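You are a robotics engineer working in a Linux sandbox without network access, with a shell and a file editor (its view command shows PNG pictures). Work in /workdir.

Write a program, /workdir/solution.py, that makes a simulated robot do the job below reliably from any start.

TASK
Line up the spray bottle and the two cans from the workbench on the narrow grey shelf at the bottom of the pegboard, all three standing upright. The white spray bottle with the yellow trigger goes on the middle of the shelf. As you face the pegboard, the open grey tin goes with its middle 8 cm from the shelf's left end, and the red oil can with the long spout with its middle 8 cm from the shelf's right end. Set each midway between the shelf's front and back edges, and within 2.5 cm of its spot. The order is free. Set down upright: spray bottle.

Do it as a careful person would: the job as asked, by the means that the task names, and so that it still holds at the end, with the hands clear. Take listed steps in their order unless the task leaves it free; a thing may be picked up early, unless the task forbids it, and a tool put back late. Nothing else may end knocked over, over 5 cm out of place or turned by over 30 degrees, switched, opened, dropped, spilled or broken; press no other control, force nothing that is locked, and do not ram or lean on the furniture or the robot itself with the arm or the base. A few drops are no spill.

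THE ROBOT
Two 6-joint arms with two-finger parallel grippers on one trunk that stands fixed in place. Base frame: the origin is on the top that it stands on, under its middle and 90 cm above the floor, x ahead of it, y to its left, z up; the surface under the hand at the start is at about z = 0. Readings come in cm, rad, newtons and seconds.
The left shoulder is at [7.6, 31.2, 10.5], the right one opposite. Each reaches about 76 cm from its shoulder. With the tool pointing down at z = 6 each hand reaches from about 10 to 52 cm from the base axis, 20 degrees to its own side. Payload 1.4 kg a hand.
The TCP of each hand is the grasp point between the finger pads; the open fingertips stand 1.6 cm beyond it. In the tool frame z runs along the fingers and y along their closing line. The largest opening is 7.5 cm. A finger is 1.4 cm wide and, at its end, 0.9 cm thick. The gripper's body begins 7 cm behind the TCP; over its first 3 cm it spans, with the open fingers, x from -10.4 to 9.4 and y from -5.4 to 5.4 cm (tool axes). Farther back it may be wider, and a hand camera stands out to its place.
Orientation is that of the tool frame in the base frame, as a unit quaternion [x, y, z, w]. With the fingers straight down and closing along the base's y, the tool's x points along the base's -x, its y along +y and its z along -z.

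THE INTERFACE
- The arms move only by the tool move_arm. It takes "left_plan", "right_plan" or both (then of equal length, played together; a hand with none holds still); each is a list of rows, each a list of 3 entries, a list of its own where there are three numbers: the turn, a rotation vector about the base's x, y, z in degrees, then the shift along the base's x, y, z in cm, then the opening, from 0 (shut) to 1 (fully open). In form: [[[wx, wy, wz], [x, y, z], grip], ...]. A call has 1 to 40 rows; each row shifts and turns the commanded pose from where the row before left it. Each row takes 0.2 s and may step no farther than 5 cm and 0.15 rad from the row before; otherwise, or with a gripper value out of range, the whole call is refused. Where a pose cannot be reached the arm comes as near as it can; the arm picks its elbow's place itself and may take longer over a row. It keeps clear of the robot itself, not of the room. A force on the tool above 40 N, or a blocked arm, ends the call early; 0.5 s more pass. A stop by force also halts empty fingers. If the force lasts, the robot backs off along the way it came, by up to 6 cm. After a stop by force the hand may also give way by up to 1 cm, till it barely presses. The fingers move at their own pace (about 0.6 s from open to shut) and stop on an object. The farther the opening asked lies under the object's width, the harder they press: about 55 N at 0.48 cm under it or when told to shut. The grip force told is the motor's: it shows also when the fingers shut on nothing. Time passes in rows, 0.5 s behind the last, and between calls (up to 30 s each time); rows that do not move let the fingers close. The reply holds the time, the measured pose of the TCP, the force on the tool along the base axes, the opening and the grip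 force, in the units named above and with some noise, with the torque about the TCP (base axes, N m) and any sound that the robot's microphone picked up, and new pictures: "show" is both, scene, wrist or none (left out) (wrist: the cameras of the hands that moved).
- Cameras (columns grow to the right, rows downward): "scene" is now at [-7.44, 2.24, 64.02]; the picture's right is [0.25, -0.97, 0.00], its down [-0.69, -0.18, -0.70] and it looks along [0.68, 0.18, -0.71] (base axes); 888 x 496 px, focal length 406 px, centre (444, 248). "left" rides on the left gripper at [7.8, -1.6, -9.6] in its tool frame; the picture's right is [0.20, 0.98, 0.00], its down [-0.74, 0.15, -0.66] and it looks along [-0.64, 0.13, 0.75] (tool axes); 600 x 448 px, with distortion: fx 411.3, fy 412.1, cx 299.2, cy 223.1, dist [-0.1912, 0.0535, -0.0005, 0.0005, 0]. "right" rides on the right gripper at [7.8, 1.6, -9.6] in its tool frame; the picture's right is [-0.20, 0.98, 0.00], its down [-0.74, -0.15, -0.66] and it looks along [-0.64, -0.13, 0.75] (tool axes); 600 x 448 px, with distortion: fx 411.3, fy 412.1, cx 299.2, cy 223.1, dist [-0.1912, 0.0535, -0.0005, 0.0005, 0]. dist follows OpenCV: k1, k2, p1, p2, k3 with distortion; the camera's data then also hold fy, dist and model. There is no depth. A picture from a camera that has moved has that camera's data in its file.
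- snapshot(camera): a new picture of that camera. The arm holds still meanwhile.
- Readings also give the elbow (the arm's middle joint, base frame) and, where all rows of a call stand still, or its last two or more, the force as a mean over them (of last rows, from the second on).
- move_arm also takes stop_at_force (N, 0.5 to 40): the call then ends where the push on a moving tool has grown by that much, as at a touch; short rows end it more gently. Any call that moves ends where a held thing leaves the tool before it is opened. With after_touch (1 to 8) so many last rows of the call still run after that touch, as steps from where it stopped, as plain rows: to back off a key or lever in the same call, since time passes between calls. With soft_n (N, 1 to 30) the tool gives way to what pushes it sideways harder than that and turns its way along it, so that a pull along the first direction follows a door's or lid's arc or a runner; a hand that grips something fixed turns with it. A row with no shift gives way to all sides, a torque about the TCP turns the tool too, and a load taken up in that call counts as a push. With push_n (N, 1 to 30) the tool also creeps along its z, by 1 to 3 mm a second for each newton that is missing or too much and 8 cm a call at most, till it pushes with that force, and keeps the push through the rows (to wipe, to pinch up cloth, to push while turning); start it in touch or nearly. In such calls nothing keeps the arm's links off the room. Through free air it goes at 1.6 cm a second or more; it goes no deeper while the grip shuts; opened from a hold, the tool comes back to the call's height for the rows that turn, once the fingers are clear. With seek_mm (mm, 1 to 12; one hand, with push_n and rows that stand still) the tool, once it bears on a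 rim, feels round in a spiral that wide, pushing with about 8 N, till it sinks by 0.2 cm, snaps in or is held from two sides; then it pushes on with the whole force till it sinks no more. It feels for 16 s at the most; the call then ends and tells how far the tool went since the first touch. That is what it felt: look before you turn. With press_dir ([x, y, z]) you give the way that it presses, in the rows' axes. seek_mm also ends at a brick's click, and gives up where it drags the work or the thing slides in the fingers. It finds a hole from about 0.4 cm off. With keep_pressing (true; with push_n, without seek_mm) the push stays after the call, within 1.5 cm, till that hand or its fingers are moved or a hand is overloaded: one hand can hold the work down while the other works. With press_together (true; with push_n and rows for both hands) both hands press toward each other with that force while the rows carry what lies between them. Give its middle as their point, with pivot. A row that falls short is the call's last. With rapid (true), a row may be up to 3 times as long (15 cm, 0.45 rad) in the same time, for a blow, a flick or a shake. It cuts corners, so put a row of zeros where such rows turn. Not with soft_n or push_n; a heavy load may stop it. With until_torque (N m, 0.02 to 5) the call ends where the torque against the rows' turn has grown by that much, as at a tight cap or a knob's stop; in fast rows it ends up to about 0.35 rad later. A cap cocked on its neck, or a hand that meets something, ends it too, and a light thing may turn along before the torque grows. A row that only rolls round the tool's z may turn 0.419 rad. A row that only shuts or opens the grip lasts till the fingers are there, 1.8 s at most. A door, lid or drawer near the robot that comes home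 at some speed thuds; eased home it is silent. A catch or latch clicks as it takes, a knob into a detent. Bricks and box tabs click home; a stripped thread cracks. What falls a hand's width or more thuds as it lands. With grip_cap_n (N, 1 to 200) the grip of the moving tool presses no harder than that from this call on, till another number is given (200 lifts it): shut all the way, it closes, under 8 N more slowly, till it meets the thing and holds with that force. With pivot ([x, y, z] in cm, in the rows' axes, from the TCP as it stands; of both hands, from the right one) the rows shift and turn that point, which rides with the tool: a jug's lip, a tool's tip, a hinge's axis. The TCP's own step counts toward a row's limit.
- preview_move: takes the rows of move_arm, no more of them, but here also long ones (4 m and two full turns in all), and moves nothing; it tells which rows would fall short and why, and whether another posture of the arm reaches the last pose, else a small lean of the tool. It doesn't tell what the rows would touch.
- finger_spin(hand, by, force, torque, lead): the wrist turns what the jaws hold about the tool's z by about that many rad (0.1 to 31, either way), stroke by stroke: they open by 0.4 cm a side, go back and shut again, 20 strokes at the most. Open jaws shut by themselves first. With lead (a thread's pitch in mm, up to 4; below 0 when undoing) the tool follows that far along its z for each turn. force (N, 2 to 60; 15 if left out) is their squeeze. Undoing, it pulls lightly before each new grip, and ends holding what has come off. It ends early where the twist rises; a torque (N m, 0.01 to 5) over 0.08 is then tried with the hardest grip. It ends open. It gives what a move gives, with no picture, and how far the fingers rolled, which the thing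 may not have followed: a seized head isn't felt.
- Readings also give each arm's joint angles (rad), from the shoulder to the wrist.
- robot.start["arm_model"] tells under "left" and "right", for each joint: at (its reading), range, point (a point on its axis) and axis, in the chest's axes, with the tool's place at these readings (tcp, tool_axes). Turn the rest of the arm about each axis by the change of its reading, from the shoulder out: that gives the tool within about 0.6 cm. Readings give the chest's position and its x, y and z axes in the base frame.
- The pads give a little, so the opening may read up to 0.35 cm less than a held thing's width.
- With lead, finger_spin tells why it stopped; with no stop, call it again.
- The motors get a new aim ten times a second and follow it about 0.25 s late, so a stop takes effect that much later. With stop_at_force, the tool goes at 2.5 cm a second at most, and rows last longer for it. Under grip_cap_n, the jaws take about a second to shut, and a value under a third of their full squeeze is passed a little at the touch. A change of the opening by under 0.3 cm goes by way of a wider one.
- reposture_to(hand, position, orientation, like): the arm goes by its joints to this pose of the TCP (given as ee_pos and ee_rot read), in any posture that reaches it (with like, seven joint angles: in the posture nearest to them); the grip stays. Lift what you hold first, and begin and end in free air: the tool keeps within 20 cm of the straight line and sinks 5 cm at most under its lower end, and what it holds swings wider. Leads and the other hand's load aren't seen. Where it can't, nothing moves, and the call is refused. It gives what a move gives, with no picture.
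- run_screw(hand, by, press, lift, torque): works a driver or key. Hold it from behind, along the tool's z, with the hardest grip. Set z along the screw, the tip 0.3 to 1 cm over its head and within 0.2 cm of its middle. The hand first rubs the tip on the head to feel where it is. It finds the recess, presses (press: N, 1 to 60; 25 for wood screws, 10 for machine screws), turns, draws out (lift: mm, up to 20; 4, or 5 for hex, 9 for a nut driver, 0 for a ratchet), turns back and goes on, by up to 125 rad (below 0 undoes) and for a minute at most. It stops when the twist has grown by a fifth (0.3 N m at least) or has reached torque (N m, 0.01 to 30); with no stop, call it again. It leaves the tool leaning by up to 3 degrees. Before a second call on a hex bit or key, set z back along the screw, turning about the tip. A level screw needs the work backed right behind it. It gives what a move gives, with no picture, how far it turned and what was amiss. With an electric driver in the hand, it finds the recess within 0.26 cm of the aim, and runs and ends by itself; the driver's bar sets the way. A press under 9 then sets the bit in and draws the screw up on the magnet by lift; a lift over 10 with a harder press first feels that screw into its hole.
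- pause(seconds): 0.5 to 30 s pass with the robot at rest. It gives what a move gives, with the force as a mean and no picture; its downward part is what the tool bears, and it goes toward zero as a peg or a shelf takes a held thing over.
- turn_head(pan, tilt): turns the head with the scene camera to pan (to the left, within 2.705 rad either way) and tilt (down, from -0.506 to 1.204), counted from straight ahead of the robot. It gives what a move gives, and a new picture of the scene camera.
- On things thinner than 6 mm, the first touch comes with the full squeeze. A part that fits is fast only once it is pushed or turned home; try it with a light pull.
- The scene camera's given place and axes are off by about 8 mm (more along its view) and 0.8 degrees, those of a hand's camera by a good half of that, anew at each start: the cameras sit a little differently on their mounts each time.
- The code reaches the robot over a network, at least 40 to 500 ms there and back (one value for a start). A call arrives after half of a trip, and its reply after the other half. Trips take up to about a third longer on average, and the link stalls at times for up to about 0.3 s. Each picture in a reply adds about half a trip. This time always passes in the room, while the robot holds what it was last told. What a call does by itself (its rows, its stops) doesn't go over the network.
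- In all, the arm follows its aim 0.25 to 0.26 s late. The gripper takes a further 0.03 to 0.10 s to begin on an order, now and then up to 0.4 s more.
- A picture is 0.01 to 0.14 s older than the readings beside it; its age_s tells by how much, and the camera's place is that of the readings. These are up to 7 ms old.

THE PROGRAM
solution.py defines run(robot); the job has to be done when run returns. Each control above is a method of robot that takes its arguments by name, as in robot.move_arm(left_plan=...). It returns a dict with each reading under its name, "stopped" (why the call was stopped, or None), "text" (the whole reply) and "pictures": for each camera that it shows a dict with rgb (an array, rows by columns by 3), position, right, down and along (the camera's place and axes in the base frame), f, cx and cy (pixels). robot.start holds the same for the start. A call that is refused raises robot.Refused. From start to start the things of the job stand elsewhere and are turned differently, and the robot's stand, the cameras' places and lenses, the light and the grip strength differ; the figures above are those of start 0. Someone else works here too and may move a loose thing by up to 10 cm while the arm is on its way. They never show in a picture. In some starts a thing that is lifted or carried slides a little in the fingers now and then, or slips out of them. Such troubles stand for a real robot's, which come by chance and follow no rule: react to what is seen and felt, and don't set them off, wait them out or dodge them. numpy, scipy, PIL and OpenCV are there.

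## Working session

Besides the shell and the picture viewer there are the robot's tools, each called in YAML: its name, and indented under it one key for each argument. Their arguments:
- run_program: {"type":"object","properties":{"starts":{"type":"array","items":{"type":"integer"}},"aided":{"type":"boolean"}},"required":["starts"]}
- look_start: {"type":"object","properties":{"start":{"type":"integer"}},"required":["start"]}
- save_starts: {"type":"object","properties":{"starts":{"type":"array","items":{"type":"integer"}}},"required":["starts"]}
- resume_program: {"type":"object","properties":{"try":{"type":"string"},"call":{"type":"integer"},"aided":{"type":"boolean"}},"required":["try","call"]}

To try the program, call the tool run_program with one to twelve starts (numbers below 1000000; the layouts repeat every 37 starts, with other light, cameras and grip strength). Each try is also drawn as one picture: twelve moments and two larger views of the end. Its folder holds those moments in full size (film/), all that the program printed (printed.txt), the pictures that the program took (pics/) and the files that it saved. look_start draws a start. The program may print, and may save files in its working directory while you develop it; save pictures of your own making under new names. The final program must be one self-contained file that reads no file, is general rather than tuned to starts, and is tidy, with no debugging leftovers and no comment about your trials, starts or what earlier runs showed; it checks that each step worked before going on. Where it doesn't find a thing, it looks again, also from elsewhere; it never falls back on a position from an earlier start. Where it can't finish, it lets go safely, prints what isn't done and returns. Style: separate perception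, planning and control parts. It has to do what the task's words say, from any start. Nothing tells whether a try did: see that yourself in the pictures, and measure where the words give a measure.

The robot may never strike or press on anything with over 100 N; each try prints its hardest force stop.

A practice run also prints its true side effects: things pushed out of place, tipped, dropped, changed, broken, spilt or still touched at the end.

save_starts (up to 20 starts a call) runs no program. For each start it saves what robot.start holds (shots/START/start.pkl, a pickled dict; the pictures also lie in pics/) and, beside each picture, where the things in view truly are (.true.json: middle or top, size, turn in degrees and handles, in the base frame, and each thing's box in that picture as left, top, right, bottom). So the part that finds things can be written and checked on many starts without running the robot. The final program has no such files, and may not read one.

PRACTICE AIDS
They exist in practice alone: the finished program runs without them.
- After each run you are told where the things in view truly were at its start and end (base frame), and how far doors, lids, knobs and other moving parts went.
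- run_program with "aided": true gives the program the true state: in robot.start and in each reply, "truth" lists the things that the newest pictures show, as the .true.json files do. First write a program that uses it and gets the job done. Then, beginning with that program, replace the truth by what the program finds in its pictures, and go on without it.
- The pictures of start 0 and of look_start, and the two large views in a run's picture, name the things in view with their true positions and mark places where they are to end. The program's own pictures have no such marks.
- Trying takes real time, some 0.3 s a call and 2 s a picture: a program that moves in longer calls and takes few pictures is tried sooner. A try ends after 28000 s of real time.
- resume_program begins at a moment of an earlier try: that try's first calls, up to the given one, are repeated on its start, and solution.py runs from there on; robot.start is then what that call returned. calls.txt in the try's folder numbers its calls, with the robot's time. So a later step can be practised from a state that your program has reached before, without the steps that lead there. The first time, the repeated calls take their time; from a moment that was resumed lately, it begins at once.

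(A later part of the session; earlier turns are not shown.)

run_program:
  starts: [185,186,187,188,189,190,191,192,193,194,195,196]

```text
start 185: the program ran to its end; ended at 445 s after 186 calls; force stops 0; side effects: none; picture: runs/037_start185/film.png
truly, at the start (base frame, cm): degreaser spray bottle middle [33.8, 23.0, 11.2], turned 4.0 degrees; pegboard shelf top [47.7, 27.0, 25.8], turned -90.0 degrees; nut tin middle [46.8, 35.2, 3.0], turned 96.0 degrees; oil can middle [33.8, -3.0, 9.4], turned -1.0 degrees; clogged sanding disc middle [25.0, -24.5, 0.1], turned -60.0 degrees; bench scale middle [42.3, -40.0, 0.9], turned -90.0 degrees; bench scale tare button middle [33.7, -45.5, 1.9], slid to -0.0 (shut 0.0, open 0.2); degreaser spray bottle trigger middle [30.7, 22.8, 18.0], turned to -0.0 degrees (shut 0.0, open 20.0); ink pad lid middle [31.6, -58.9, 0.2], turned to 180.0 degrees (shut 0.0, open 180.0)
truly, at the end (base frame, cm): degreaser spray bottle middle [46.9, 27.0, 37.0], turned 4.0 degrees; pegboard shelf top [47.7, 27.0, 25.8], turned -90.0 degrees; nut tin middle [47.9, 43.0, 28.8], turned 89.0 degrees; oil can middle [48.0, 11.1, 35.2], turned 69.0 degrees; clogged sanding disc middle [25.0, -24.5, 0.1], turned -60.0 degrees; bench scale middle [42.3, -40.0, 0.9], turned -90.0 degrees; bench scale tare button middle [33.7, -45.5, 1.9], slid to -0.0 (shut 0.0, open 0.2); degreaser spray bottle trigger middle [43.9, 26.8, 43.8], turned to -0.0 degrees (shut 0.0, open 20.0); ink pad lid middle [31.6, -58.9, 0.2], turned to 180.0 degrees (shut 0.0, open 180.0)
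truly, parts that move: bench scale tare button slides from 0 (shut) to 2 (open) mm: -0 at the start, -0 to -0 on the way, -0 at the end; degreaser spray bottle trigger turns from 0 (shut) to 20 (open) degrees: -0 at the start, -0 to -0 on the way, -0 at the end; ink pad lid turns from 0 (shut) to 180 (open) degrees: 180 at the start, 180 to 180 on the way, 180 at the end; socket switch turns from -7 (shut) to 7 (open) degrees: -7 at the start, -7 to -7 on the way, -7 at the end; second socket switch turns from -7 (shut) to 7 (open) degrees: 7 at the start, 7 to 7 on the way, 7 at the end

start 186: the program ran to its end; ended at 337 s after 152 calls; force stops 0; side effects: none; picture: runs/037_start186/film.png
truly, at the start (base frame, cm): degreaser spray bottle middle [31.9, 17.1, 11.2], turned 0.0 degrees; pegboard shelf top [47.7, 32.0, 25.8], turned -90.0 degrees; nut tin middle [44.0, 29.2, 3.0], turned 88.0 degrees; oil can middle [49.3, 7.3, 9.4], turned 174.0 degrees; bench scale middle [42.3, -35.0, 0.9], turned -90.0 degrees; clogged sanding disc middle [25.0, -19.5, 0.1], turned -60.0 degrees; degreaser spray bottle trigger middle [28.8, 17.1, 18.0], turned to -0.0 degrees (shut 0.0, open 20.0)
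truly, at the end (base frame, cm): degreaser spray bottle middle [47.1, 32.1, 37.0], turned -7.0 degrees; pegboard shelf top [47.7, 32.0, 25.8], turned -90.0 degrees; nut tin middle [48.0, 48.1, 28.8], turned 93.0 degrees; oil can middle [47.8, 16.2, 35.2], turned -148.0 degrees; bench scale middle [42.3, -35.0, 0.9], turned -90.0 degrees; clogged sanding disc middle [25.0, -19.5, 0.1], turned -60.0 degrees; bench scale tare button middle [33.7, -40.5, 1.9], slid to -0.0 (shut 0.0, open 0.2); degreaser spray bottle trigger middle [44.1, 32.5, 43.8], turned to -0.0 degrees (shut 0.0, open 20.0); masking tape middle [50.2, 63.8, 61.8], turned 79.0 degrees; blue backing pad middle [42.3, -32.0, 55.0], turned 30.0 degrees
truly, parts that move: degreaser spray bottle trigger turns from 0 (shut) to 20 (open) degrees: -0 at the start, -0 to -0 on the way, -0 at the end; bench scale tare button slides from 0 (shut) to 2 (open) mm: -0 at the start, -0 to -0 on the way, -0 at the end

start 187: the program ran to its end; ended at 467 s after 229 calls; force stops 0; side effects: none; picture: runs/037_start187/film.png
truly, at the start (base frame, cm): degreaser spray bottle middle [30.2, 19.8, 11.2], turned 0.0 degrees; pegboard shelf top [52.7, 27.0, 25.8], turned -90.0 degrees; nut tin middle [41.2, 31.4, 3.0], turned -81.0 degrees; oil can middle [48.0, 11.7, 9.4], turned -105.0 degrees; degreaser spray bottle trigger middle [27.1, 19.8, 18.0], turned to -0.0 degrees (shut 0.0, open 20.0); clogged sanding disc middle [30.0, -24.5, 0.1], turned -60.0 degrees; bench scale middle [47.3, -40.0, 0.9], turned -90.0 degrees; bench scale tare button middle [38.7, -45.5, 1.9], slid to -0.0 (shut 0.0, open 0.2); socket switch middle [58.4, -45.5, 18.7], turned to -7.0 degrees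 (shut -7.0, open 7.0); ink pad lid middle [36.6, -58.9, 0.2], turned to 180.0 degrees (shut 0.0, open 180.0); rubber stamp middle [26.8, -63.0, 3.9], turned -90.0 degrees; ink pad middle [36.6, -66.0, 0.7], turned 0.0 degrees; blue backing pad middle [47.3, -37.0, 55.0], turned 30.0 degrees
truly, at the end (base frame, cm): degreaser spray bottle middle [52.3, 26.8, 37.0], turned 0.0 degrees; pegboard shelf top [52.7, 27.0, 25.8], turned -90.0 degrees; nut tin middle [52.9, 42.9, 28.8], turned -62.0 degrees; oil can middle [53.0, 10.9, 35.2], turned -89.0 degrees; clogged sanding disc middle [30.0, -24.5, 0.1], turned -60.0 degrees; bench scale middle [47.3, -40.0, 0.9], turned -90.0 degrees; bench scale tare button middle [38.7, -45.5, 1.9], slid to -0.0 (shut 0.0, open 0.2); socket switch middle [58.4, -45.5, 18.7], turned to -7.0 degrees (shut -7.0, open 7.0); ink pad lid middle [36.6, -58.9, 0.2], turned to 180.0 degrees (shut 0.0, open 180.0); degreaser spray bottle trigger middle [49.2, 26.9, 43.8], turned to -0.0 degrees (shut 0.0, open 20.0); rubber stamp middle [26.8, -63.0, 3.9], turned -90.0 degrees; blue backing pad middle [47.3, -37.0, 55.0], turned 30.0 degrees; masking tape middle [55.2, 58.8, 61.8], turned 79.0 degrees
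truly, parts that move: degreaser spray bottle trigger turns from 0 (shut) to 20 (open) degrees: -0 at the start, -0 to -0 on the way, -0 at the end; bench scale tare button slides from 0 (shut) to 2 (open) mm: -0 at the start, -0 to -0 on the way, -0 at the end; socket switch turns from -7 (shut) to 7 (open) degrees: -7 at the start, -7 to -7 on the way, -7 at the end; ink pad lid turns from 0 (shut) to 180 (open) degrees: 180 at the start, 180 to 180 on the way, 180 at the end
Looking again: the grey tin has slid in the fingers.
Looking again: the oil can has slid in the fingers.

start 188: the program ran to its end; ended at 430 s after 208 calls; force stops 0; side effects: none; picture: runs/037_start188/film.png
truly, at the start (base frame, cm): degreaser spray bottle middle [22.6, 15.9, 11.2], turned 0.0 degrees; pegboard shelf top [47.7, 22.0, 25.8], turned -90.0 degrees; nut tin middle [48.3, 23.4, 3.0], turned 178.0 degrees; oil can middle [36.3, -8.9, 9.4], turned -92.0 degrees; clogged sanding disc middle [25.0, -29.5, 0.1], turned -60.0 degrees; bench scale middle [42.3, -45.0, 0.9], turned -90.0 degrees; bench scale tare button middle [33.7, -50.5, 1.9], slid to -0.0 (shut 0.0, open 0.2); degreaser spray bottle trigger middle [19.5, 15.9, 18.0], turned to -0.0 degrees (shut 0.0, open 20.0); blue backing pad middle [42.3, -42.0, 55.0], turned 30.0 degrees
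truly, at the end (base frame, cm): degreaser spray bottle middle [47.3, 22.2, 37.0], turned -5.0 degrees; pegboard shelf top [47.7, 22.0, 25.8], turned -90.0 degrees; nut tin middle [47.8, 38.1, 28.8], turned 129.0 degrees; oil can middle [47.5, 6.2, 35.2], turned -66.0 degrees; clogged sanding disc middle [25.0, -29.5, 0.1], turned -60.0 degrees; bench scale middle [42.3, -45.0, 0.9], turned -90.0 degrees; bench scale tare button middle [33.7, -50.5, 1.9], slid to -0.0 (shut 0.0, open 0.2); degreaser spray bottle trigger middle [44.2, 22.4, 43.8], turned to -0.0 degrees (shut 0.0, open 20.0)
truly, parts that move: bench scale tare button slides from 0 (shut) to 2 (open) mm: -0 at the start, -0 to -0 on the way, -0 at the end; degreaser spray bottle trigger turns from 0 (shut) to 20 (open) degrees: -0 at the start, -0 to -0 on the way, -0 at the end; socket switch turns from -7 (shut) to 7 (open) degrees: -7 at the start, -7 to -7 on the way, -7 at the end; second socket switch turns from -7 (shut) to 7 (open) degrees: 7 at the start, 7 to 7 on the way, 7 at the end

start 189: the program ran to its end; ended at 315 s after 150 calls; force stops 0; side effects: none; picture: runs/037_start189/film.png
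truly, at the start (base frame, cm): degreaser spray bottle middle [40.2, 18.2, 11.2], turned 0.0 degrees; pegboard shelf top [52.7, 27.0, 25.8], turned -90.0 degrees; nut tin middle [38.1, 29.1, 3.0], turned 172.0 degrees; oil can middle [46.2, 7.3, 9.4], turned -74.0 degrees; degreaser spray bottle trigger middle [37.1, 18.2, 18.0], turned to -0.0 degrees (shut 0.0, open 20.0); clogged sanding disc middle [30.0, -24.5, 0.1], turned -60.0 degrees; bench scale middle [47.3, -40.0, 0.9], turned -90.0 degrees; bench scale tare button middle [38.7, -45.5, 1.9], slid to -0.0 (shut 0.0, open 0.2); socket switch middle [58.4, -45.5, 18.7], turned to -7.0 degrees (shut -7.0, open 7.0); second socket switch middle [58.4, -48.5, 18.7], turned to 7.0 degrees (shut -7.0, open 7.0)
truly, at the end (base frame, cm): degreaser spray bottle middle [52.2, 27.2, 37.0], turned 0.0 degrees; pegboard shelf top [52.7, 27.0, 25.8], turned -90.0 degrees; nut tin middle [52.3, 42.8, 28.8], turned -152.0 degrees; oil can middle [53.1, 10.9, 35.2], turned -79.0 degrees; clogged sanding disc middle [30.0, -24.5, 0.1], turned -60.0 degrees; bench scale middle [47.3, -40.0, 0.9], turned -90.0 degrees; bench scale tare button middle [38.7, -45.5, 1.9], slid to -0.0 (shut 0.0, open 0.2); socket switch middle [58.4, -45.5, 18.7], turned to -7.0 degrees (shut -7.0, open 7.0); degreaser spray bottle trigger middle [49.1, 27.1, 43.8], turned to -0.0 degrees (shut 0.0, open 20.0); ink pad middle [36.6, -66.0, 0.7], turned 0.0 degrees; blue backing pad middle [47.3, -37.0, 55.0], turned 30.0 degrees; masking tape middle [55.2, 58.8, 61.8], turned 79.0 degrees
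truly, parts that move: degreaser spray bottle trigger turns from 0 (shut) to 20 (open) degrees: -0 at the start, -0 to -0 on the way, -0 at the end; bench scale tare button slides from 0 (shut) to 2 (open) mm: -0 at the start, -0 to -0 on the way, -0 at the end; socket switch turns from -7 (shut) to 7 (open) degrees: -7 at the start, -7 to -7 on the way, -7 at the end; second socket switch turns from -7 (shut) to 7 (open) degrees: 7 at the start, 7 to 7 on the way, 7 at the end
Looking again: the grey tin has slid in the fingers.
Looking again: the oil can has slid in the fingers.

start 190: the program ran to its end; ended at 324 s after 148 calls; force stops 0; side effects: none; picture: runs/037_start190/film.png
truly, at the start (base frame, cm): degreaser spray bottle middle [50.5, 12.5, 11.2], turned 0.0 degrees; pegboard shelf top [52.7, 22.0, 25.8], turned -90.0 degrees; nut tin middle [36.0, 28.8, 3.0], turned 85.0 degrees; oil can middle [51.6, 1.0, 9.4], turned 17.0 degrees; clogged sanding disc middle [30.0, -29.5, 0.1], turned -60.0 degrees; bench scale middle [47.3, -45.0, 0.9], turned -90.0 degrees; bench scale tare button middle [38.7, -50.5, 1.9], slid to -0.0 (shut 0.0, open 0.2); degreaser spray bottle trigger middle [47.4, 12.5, 18.0], turned to -0.0 degrees (shut 0.0, open 20.0); ink pad lid middle [36.6, -63.9, 0.2], turned to 180.0 degrees (shut 0.0, open 180.0); blue backing pad middle [47.3, -42.0, 55.0], turned 30.0 degrees; ink pad middle [36.6, -71.0, 0.7], turned 0.0 degrees
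truly, at the end (base frame, cm): degreaser spray bottle middle [52.2, 22.0, 37.0], turned -6.0 degrees; pegboard shelf top [52.7, 22.0, 25.8], turned -90.0 degrees; nut tin middle [53.2, 38.0, 28.8], turned 120.0 degrees; oil can middle [52.6, 6.0, 35.2], turned 68.0 degrees; clogged sanding disc middle [30.0, -29.5, 0.1], turned -60.0 degrees; bench scale middle [47.3, -45.0, 0.9], turned -90.0 degrees; bench scale tare button middle [38.7, -50.5, 1.9], slid to -0.0 (shut 0.0, open 0.2); degreaser spray bottle trigger middle [49.1, 22.3, 43.8], turned to -0.0 degrees (shut 0.0, open 20.0)
truly, parts that move: bench scale tare button slides from 0 (shut) to 2 (open) mm: -0 at the start, -0 to -0 on the way, -0 at the end; degreaser spray bottle trigger turns from 0 (shut) to 20 (open) degrees: -0 at the start, -0 to -0 on the way, -0 at the end; ink pad lid turns from 0 (shut) to 180 (open) degrees: 180 at the start, 180 to 180 on the way, 180 at the end

start 191: the program ran to its end; ended at 441 s after 216 calls; force stops 0; side effects: none; picture: runs/037_start191/film.png
truly, at the start (base frame, cm): degreaser spray bottle middle [21.6, 18.0, 11.2], turned 0.0 degrees; pegboard shelf top [47.7, 32.0, 25.8], turned -90.0 degrees; nut tin middle [38.6, 37.2, 3.0], turned -178.0 degrees; oil can middle [32.9, -4.9, 9.4], turned -86.0 degrees; bench scale middle [42.3, -35.0, 0.9], turned -90.0 degrees; clogged sanding disc middle [25.0, -19.5, 0.1], turned -60.0 degrees; bench scale tare button middle [33.7, -40.5, 1.9], slid to -0.0 (shut 0.0, open 0.2); socket switch middle [53.4, -40.5, 18.7], turned to -7.0 degrees (shut -7.0, open 7.0); degreaser spray bottle trigger middle [18.5, 18.0, 18.0], turned to -0.0 degrees (shut 0.0, open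 20.0)
truly, at the end (base frame, cm): degreaser spray bottle middle [47.1, 32.0, 37.0], turned 0.0 degrees; pegboard shelf top [47.7, 32.0, 25.8], turned -90.0 degrees; nut tin middle [47.4, 48.0, 28.8], turned -138.0 degrees; oil can middle [48.1, 16.0, 35.2], turned -50.0 degrees; bench scale middle [42.3, -35.0, 0.9], turned -90.0 degrees; clogged sanding disc middle [25.0, -19.5, 0.1], turned -60.0 degrees; bench scale tare button middle [33.7, -40.5, 1.9], slid to -0.0 (shut 0.0, open 0.2); socket switch middle [53.4, -40.5, 18.7], turned to -7.0 degrees (shut -7.0, open 7.0); degreaser spray bottle trigger middle [44.0, 32.0, 43.8], turned to -0.0 degrees (shut 0.0, open 20.0); masking tape middle [50.2, 63.8, 61.8], turned 79.0 degrees
truly, parts that move: bench scale tare button slides from 0 (shut) to 2 (open) mm: -0 at the start, -0 to -0 on the way, -0 at the end; socket switch turns from -7 (shut) to 7 (open) degrees: -7 at the start, -7 to -7 on the way, -7 at the end; degreaser spray bottle trigger turns from 0 (shut) to 20 (open) degrees: -0 at the start, -0 to -0 on the way, -0 at the end; second socket switch turns from -7 (shut) to 7 (open) degrees: 7 at the start, 7 to 7 on the way, 7 at the end
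Looking again: a move ended early (stopped in row 1 (left hand): the held thing left the tool; the commanded pose is now the measured one).
Looking again: the grey tin is not in the fingers.
Looking again: the grey tin is not where it was thought to be.

start 192: the program ran to its end; ended at 528 s after 246 calls; force stops 0; side effects: none; picture: runs/037_start192/film.png
truly, at the start (base frame, cm): degreaser spray bottle middle [30.7, 21.0, 11.2], turned 0.0 degrees; nut tin middle [31.2, 44.8, 3.0], turned 98.0 degrees; oil can middle [42.7, 18.5, 9.4], turned 99.0 degrees; degreaser spray bottle trigger middle [27.7, 21.0, 18.0], turned to -0.0 degrees (shut 0.0, open 20.0); bench scale tare button middle [38.7, -35.5, 1.9], slid to -0.0 (shut 0.0, open 0.2); bench scale middle [47.3, -30.0, 0.9], turned -90.0 degrees; clogged sanding disc middle [30.0, -14.5, 0.1], turned -60.0 degrees; ink pad lid middle [36.6, -48.9, 0.2], turned to 180.0 degrees (shut 0.0, open 180.0); ink pad middle [36.6, -56.0, 0.7], turned 0.0 degrees; measuring jug middle [47.8, -69.0, 7.3], turned -120.0 degrees
truly, at the end (base frame, cm): degreaser spray bottle middle [52.0, 37.0, 37.0], turned 6.0 degrees; pegboard shelf top [52.7, 37.0, 25.8], turned -90.0 degrees; nut tin middle [53.3, 53.1, 28.8], turned 124.0 degrees; oil can middle [52.9, 21.2, 35.2], turned 118.0 degrees; bench scale tare button middle [38.7, -35.5, 1.9], slid to -0.0 (shut 0.0, open 0.2); bench scale middle [47.3, -30.0, 0.9], turned -90.0 degrees; clogged sanding disc middle [30.0, -14.5, 0.1], turned -60.0 degrees; ink pad lid middle [36.6, -48.9, 0.2], turned to 180.0 degrees (shut 0.0, open 180.0); ink pad middle [36.6, -56.0, 0.7], turned 0.0 degrees; degreaser spray bottle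 trigger middle [48.9, 36.7, 43.8], turned to -0.0 degrees (shut 0.0, open 20.0); measuring jug middle [47.8, -69.0, 7.3], turned -120.0 degrees; blue backing pad middle [47.3, -27.0, 55.0], turned 30.0 degrees
truly, parts that move: degreaser spray bottle trigger turns from 0 (shut) to 20 (open) degrees: -0 at the start, -0 to -0 on the way, -0 at the end; bench scale tare button slides from 0 (shut) to 2 (open) mm: -0 at the start, -0 to -0 on the way, -0 at the end; ink pad lid turns from 0 (shut) to 180 (open) degrees: 180 at the start, 180 to 180 on the way, 180 at the end; socket switch turns from -7 (shut) to 7 (open) degrees: -7 at the start, -7 to -7 on the way, -7 at the end; second socket switch turns from -7 (shut) to 7 (open) degrees: 7 at the start, 7 to 7 on the way, 7 at the end
Looking again: the grey tin cannot be set down as it is held.

start 193: the program ran to its end; ended at 363 s after 140 calls; force stops 0; side effects: none; picture: runs/037_start193/film.png
truly, at the start (base frame, cm): degreaser spray bottle middle [36.2, 15.5, 11.2], turned 0.0 degrees; pegboard shelf top [47.7, 22.0, 25.8], turned -90.0 degrees; nut tin middle [35.5, 28.6, 3.0], turned 3.0 degrees; oil can middle [25.6, -6.8, 9.4], turned 171.0 degrees; clogged sanding disc middle [25.0, -29.5, 0.1], turned -60.0 degrees; bench scale middle [42.3, -45.0, 0.9], turned -90.0 degrees; bench scale tare button middle [33.7, -50.5, 1.9], slid to -0.0 (shut 0.0, open 0.2); degreaser spray bottle trigger middle [33.1, 15.5, 18.0], turned to -0.0 degrees (shut 0.0, open 20.0); blue backing pad middle [42.3, -42.0, 55.0], turned 30.0 degrees
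truly, at the end (base frame, cm): degreaser spray bottle middle [47.0, 22.0, 37.0], turned -5.0 degrees; pegboard shelf top [47.7, 22.0, 25.8], turned -90.0 degrees; nut tin middle [47.9, 37.9, 28.8], turned 11.0 degrees; oil can middle [48.0, 6.1, 35.2], turned -102.0 degrees; clogged sanding disc middle [25.0, -29.5, 0.1], turned -60.0 degrees; bench scale middle [42.3, -45.0, 0.9], turned -90.0 degrees; bench scale tare button middle [33.7, -50.5, 1.9], slid to -0.0 (shut 0.0, open 0.2); degreaser spray bottle trigger middle [44.0, 22.3, 43.8], turned to -0.0 degrees (shut 0.0, open 20.0); ink pad lid middle [31.6, -63.9, 0.2], turned to 180.0 degrees (shut 0.0, open 180.0); masking tape middle [50.2, 53.8, 61.8], turned 79.0 degrees
truly, parts that move: bench scale tare button slides from 0 (shut) to 2 (open) mm: -0 at the start, -0 to -0 on the way, -0 at the end; degreaser spray bottle trigger turns from 0 (shut) to 20 (open) degrees: -0 at the start, -0 to -0 on the way, -0 at the end; ink pad lid turns from 0 (shut) to 180 (open) degrees: 180 at the start, 180 to 180 on the way, 180 at the end; socket switch turns from -7 (shut) to 7 (open) degrees: -7 at the start, -7 to -7 on the way, -7 at the end; second socket switch turns from -7 (shut) to 7 (open) degrees: 7 at the start, 7 to 7 on the way, 7 at the end

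start 194: the program ran to its end; ended at 334 s after 141 calls; force stops 0; side effects: none; picture: runs/037_start194/film.png
truly, at the start (base frame, cm): degreaser spray bottle middle [36.2, 17.2, 11.2], turned 0.0 degrees; pegboard shelf top [47.7, 22.0, 25.8], turned -90.0 degrees; nut tin middle [28.8, 30.0, 3.0], turned 172.0 degrees; oil can middle [49.3, 1.4, 9.4], turned -102.0 degrees; clogged sanding disc middle [25.0, -29.5, 0.1], turned -60.0 degrees; bench scale middle [42.3, -45.0, 0.9], turned -90.0 degrees; bench scale tare button middle [33.7, -50.5, 1.9], slid to -0.0 (shut 0.0, open 0.2); degreaser spray bottle trigger middle [33.1, 17.2, 18.0], turned to -0.0 degrees (shut 0.0, open 20.0)
truly, at the end (base frame, cm): degreaser spray bottle middle [47.3, 22.2, 37.0], turned -6.0 degrees; pegboard shelf top [47.7, 22.0, 25.8], turned -90.0 degrees; nut tin middle [47.8, 37.9, 28.8], turned -141.0 degrees; oil can middle [47.9, 5.9, 35.2], turned -77.0 degrees; clogged sanding disc middle [25.0, -29.5, 0.1], turned -60.0 degrees; bench scale middle [42.3, -45.0, 0.9], turned -90.0 degrees; bench scale tare button middle [33.7, -50.5, 1.9], slid to -0.0 (shut 0.0, open 0.2); degreaser spray bottle trigger middle [44.2, 22.5, 43.8], turned to -0.0 degrees (shut 0.0, open 20.0)
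truly, parts that move: bench scale tare button slides from 0 (shut) to 2 (open) mm: -0 at the start, -0 to -0 on the way, -0 at the end; degreaser spray bottle trigger turns from 0 (shut) to 20 (open) degrees: -0 at the start, -0 to -0 on the way, -0 at the end

start 195: the program ran to its end; ended at 322 s after 147 calls; force stops 0; side effects: none; picture: runs/037_start195/film.png
truly, at the start (base frame, cm): degreaser spray bottle middle [36.8, 14.0, 11.2], turned 0.0 degrees; pegboard shelf top [47.7, 27.0, 25.8], turned -90.0 degrees; nut tin middle [36.4, 30.8, 3.0], turned 92.0 degrees; oil can middle [27.6, -5.3, 9.4], turned -177.0 degrees; clogged sanding disc middle [25.0, -24.5, 0.1], turned -60.0 degrees; bench scale middle [42.3, -40.0, 0.9], turned -90.0 degrees; bench scale tare button middle [33.7, -45.5, 1.9], slid to -0.0 (shut 0.0, open 0.2); degreaser spray bottle trigger middle [33.7, 14.0, 18.0], turned to -0.0 degrees (shut 0.0, open 20.0)
truly, at the end (base frame, cm): degreaser spray bottle middle [47.0, 27.0, 37.0], turned 0.0 degrees; pegboard shelf top [47.7, 27.0, 25.8], turned -90.0 degrees; nut tin middle [47.9, 43.0, 28.8], turned 121.0 degrees; oil can middle [47.9, 11.2, 35.2], turned -93.0 degrees; clogged sanding disc middle [25.0, -24.5, 0.1], turned -60.0 degrees; bench scale middle [42.3, -40.0, 0.9], turned -90.0 degrees; bench scale tare button middle [33.7, -45.5, 1.9], slid to -0.0 (shut 0.0, open 0.2); degreaser spray bottle trigger middle [43.9, 27.0, 43.8], turned to -0.0 degrees (shut 0.0, open 20.0); masking tape middle [50.2, 58.8, 61.8], turned 79.0 degrees; blue backing pad middle [42.3, -37.0, 55.0], turned 30.0 degrees
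truly, parts that move: bench scale tare button slides from 0 (shut) to 2 (open) mm: -0 at the start, -0 to -0 on the way, -0 at the end; degreaser spray bottle trigger turns from 0 (shut) to 20 (open) degrees: -0 at the start, -0 to -0 on the way, -0 at the end

start 196: the program ran to its end; ended at 359 s after 164 calls; force stops 0; side effects: none; picture: runs/037_start196/film.png
truly, at the start (base frame, cm): degreaser spray bottle middle [37.3, 19.1, 11.2], turned 0.0 degrees; nut tin middle [45.4, 35.8, 3.0], turned -173.0 degrees; oil can middle [49.8, 8.8, 9.4], turned -87.0 degrees; degreaser spray bottle trigger middle [34.2, 19.1, 18.0], turned to -0.0 degrees (shut 0.0, open 20.0); bench scale tare button middle [38.7, -35.5, 1.9], slid to -0.0 (shut 0.0, open 0.2); bench scale middle [47.3, -30.0, 0.9], turned -90.0 degrees; clogged sanding disc middle [30.0, -14.5, 0.1], turned -60.0 degrees; ink pad lid middle [36.6, -48.9, 0.2], turned to 180.0 degrees (shut 0.0, open 180.0); ink pad middle [36.6, -56.0, 0.7], turned 0.0 degrees; measuring jug middle [47.8, -69.0, 7.3], turned -120.0 degrees; blue backing pad middle [47.3, -27.0, 55.0], turned 30.0 degrees
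truly, at the end (base frame, cm): degreaser spray bottle middle [52.0, 36.9, 37.0], turned 0.0 degrees; pegboard shelf top [52.7, 37.0, 25.8], turned -90.0 degrees; nut tin middle [52.8, 52.8, 28.8], turned -151.0 degrees; oil can middle [53.0, 21.1, 35.2], turned -62.0 degrees; bench scale tare button middle [38.7, -35.5, 1.9], slid to -0.0 (shut 0.0, open 0.2); bench scale middle [47.3, -30.0, 0.9], turned -90.0 degrees; clogged sanding disc middle [30.0, -14.5, 0.1], turned -60.0 degrees; ink pad lid middle [36.6, -48.9, 0.2], turned to 180.0 degrees (shut 0.0, open 180.0); degreaser spray bottle trigger middle [48.9, 37.0, 43.8], turned to -0.0 degrees (shut 0.0, open 20.0); ink pad middle [36.6, -56.0, 0.7], turned 0.0 degrees; measuring jug middle [47.8, -69.0, 7.3], turned -120.0 degrees; blue backing pad middle [47.3, -27.0, 55.0], turned 30.0 degrees
truly, parts that move: degreaser spray bottle trigger turns from 0 (shut) to 20 (open) degrees: -0 at the start, -0 to -0 on the way, -0 at the end; bench scale tare button slides from 0 (shut) to 2 (open) mm: -0 at the start, -0 to -0 on the way, -0 at the end; ink pad lid turns from 0 (shut) to 180 (open) degrees: 180 at the start, 180 to 180 on the way, 180 at the end
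Looking again: the grey tin has slid in the fingers.
```

View /workdir/runs/037_start192/film.png

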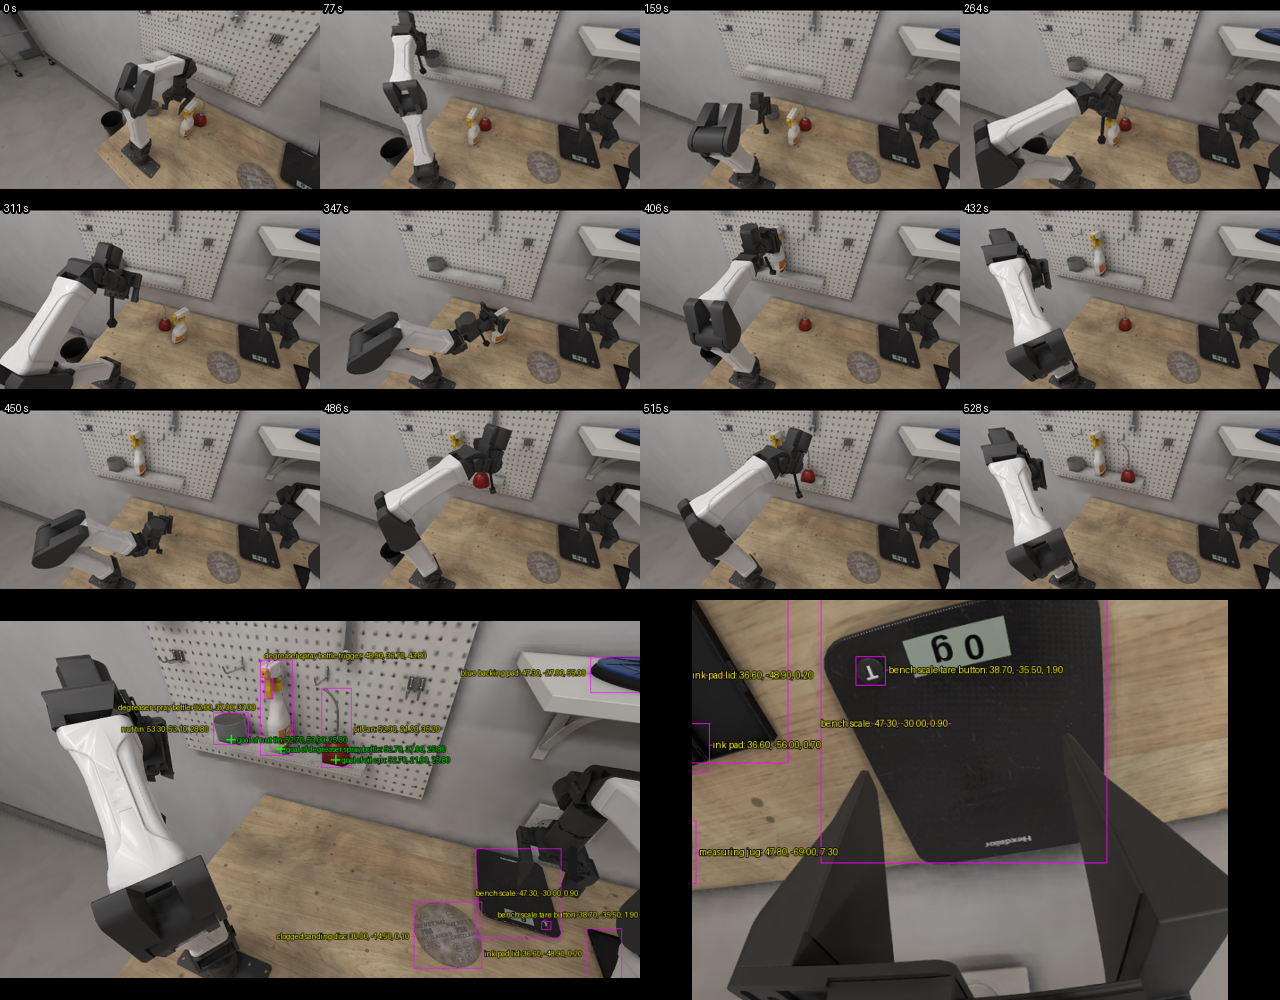

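```bash
cd /workdir; ls runs/037_start192 | head; head -5 runs/037_start192/calls.txt | cut -c1-250; wc -l runs/037_start192/calls.txt
```

```text
calls.txt
film
film.png
pics
printed.txt
solution.py
1 1.3 s turn_head
2 5.5 s move_arm
3 8.0 s move_arm
4 8.8 s move_arm
5 11.4 s move_arm
246 runs/037_start192/calls.txt
```

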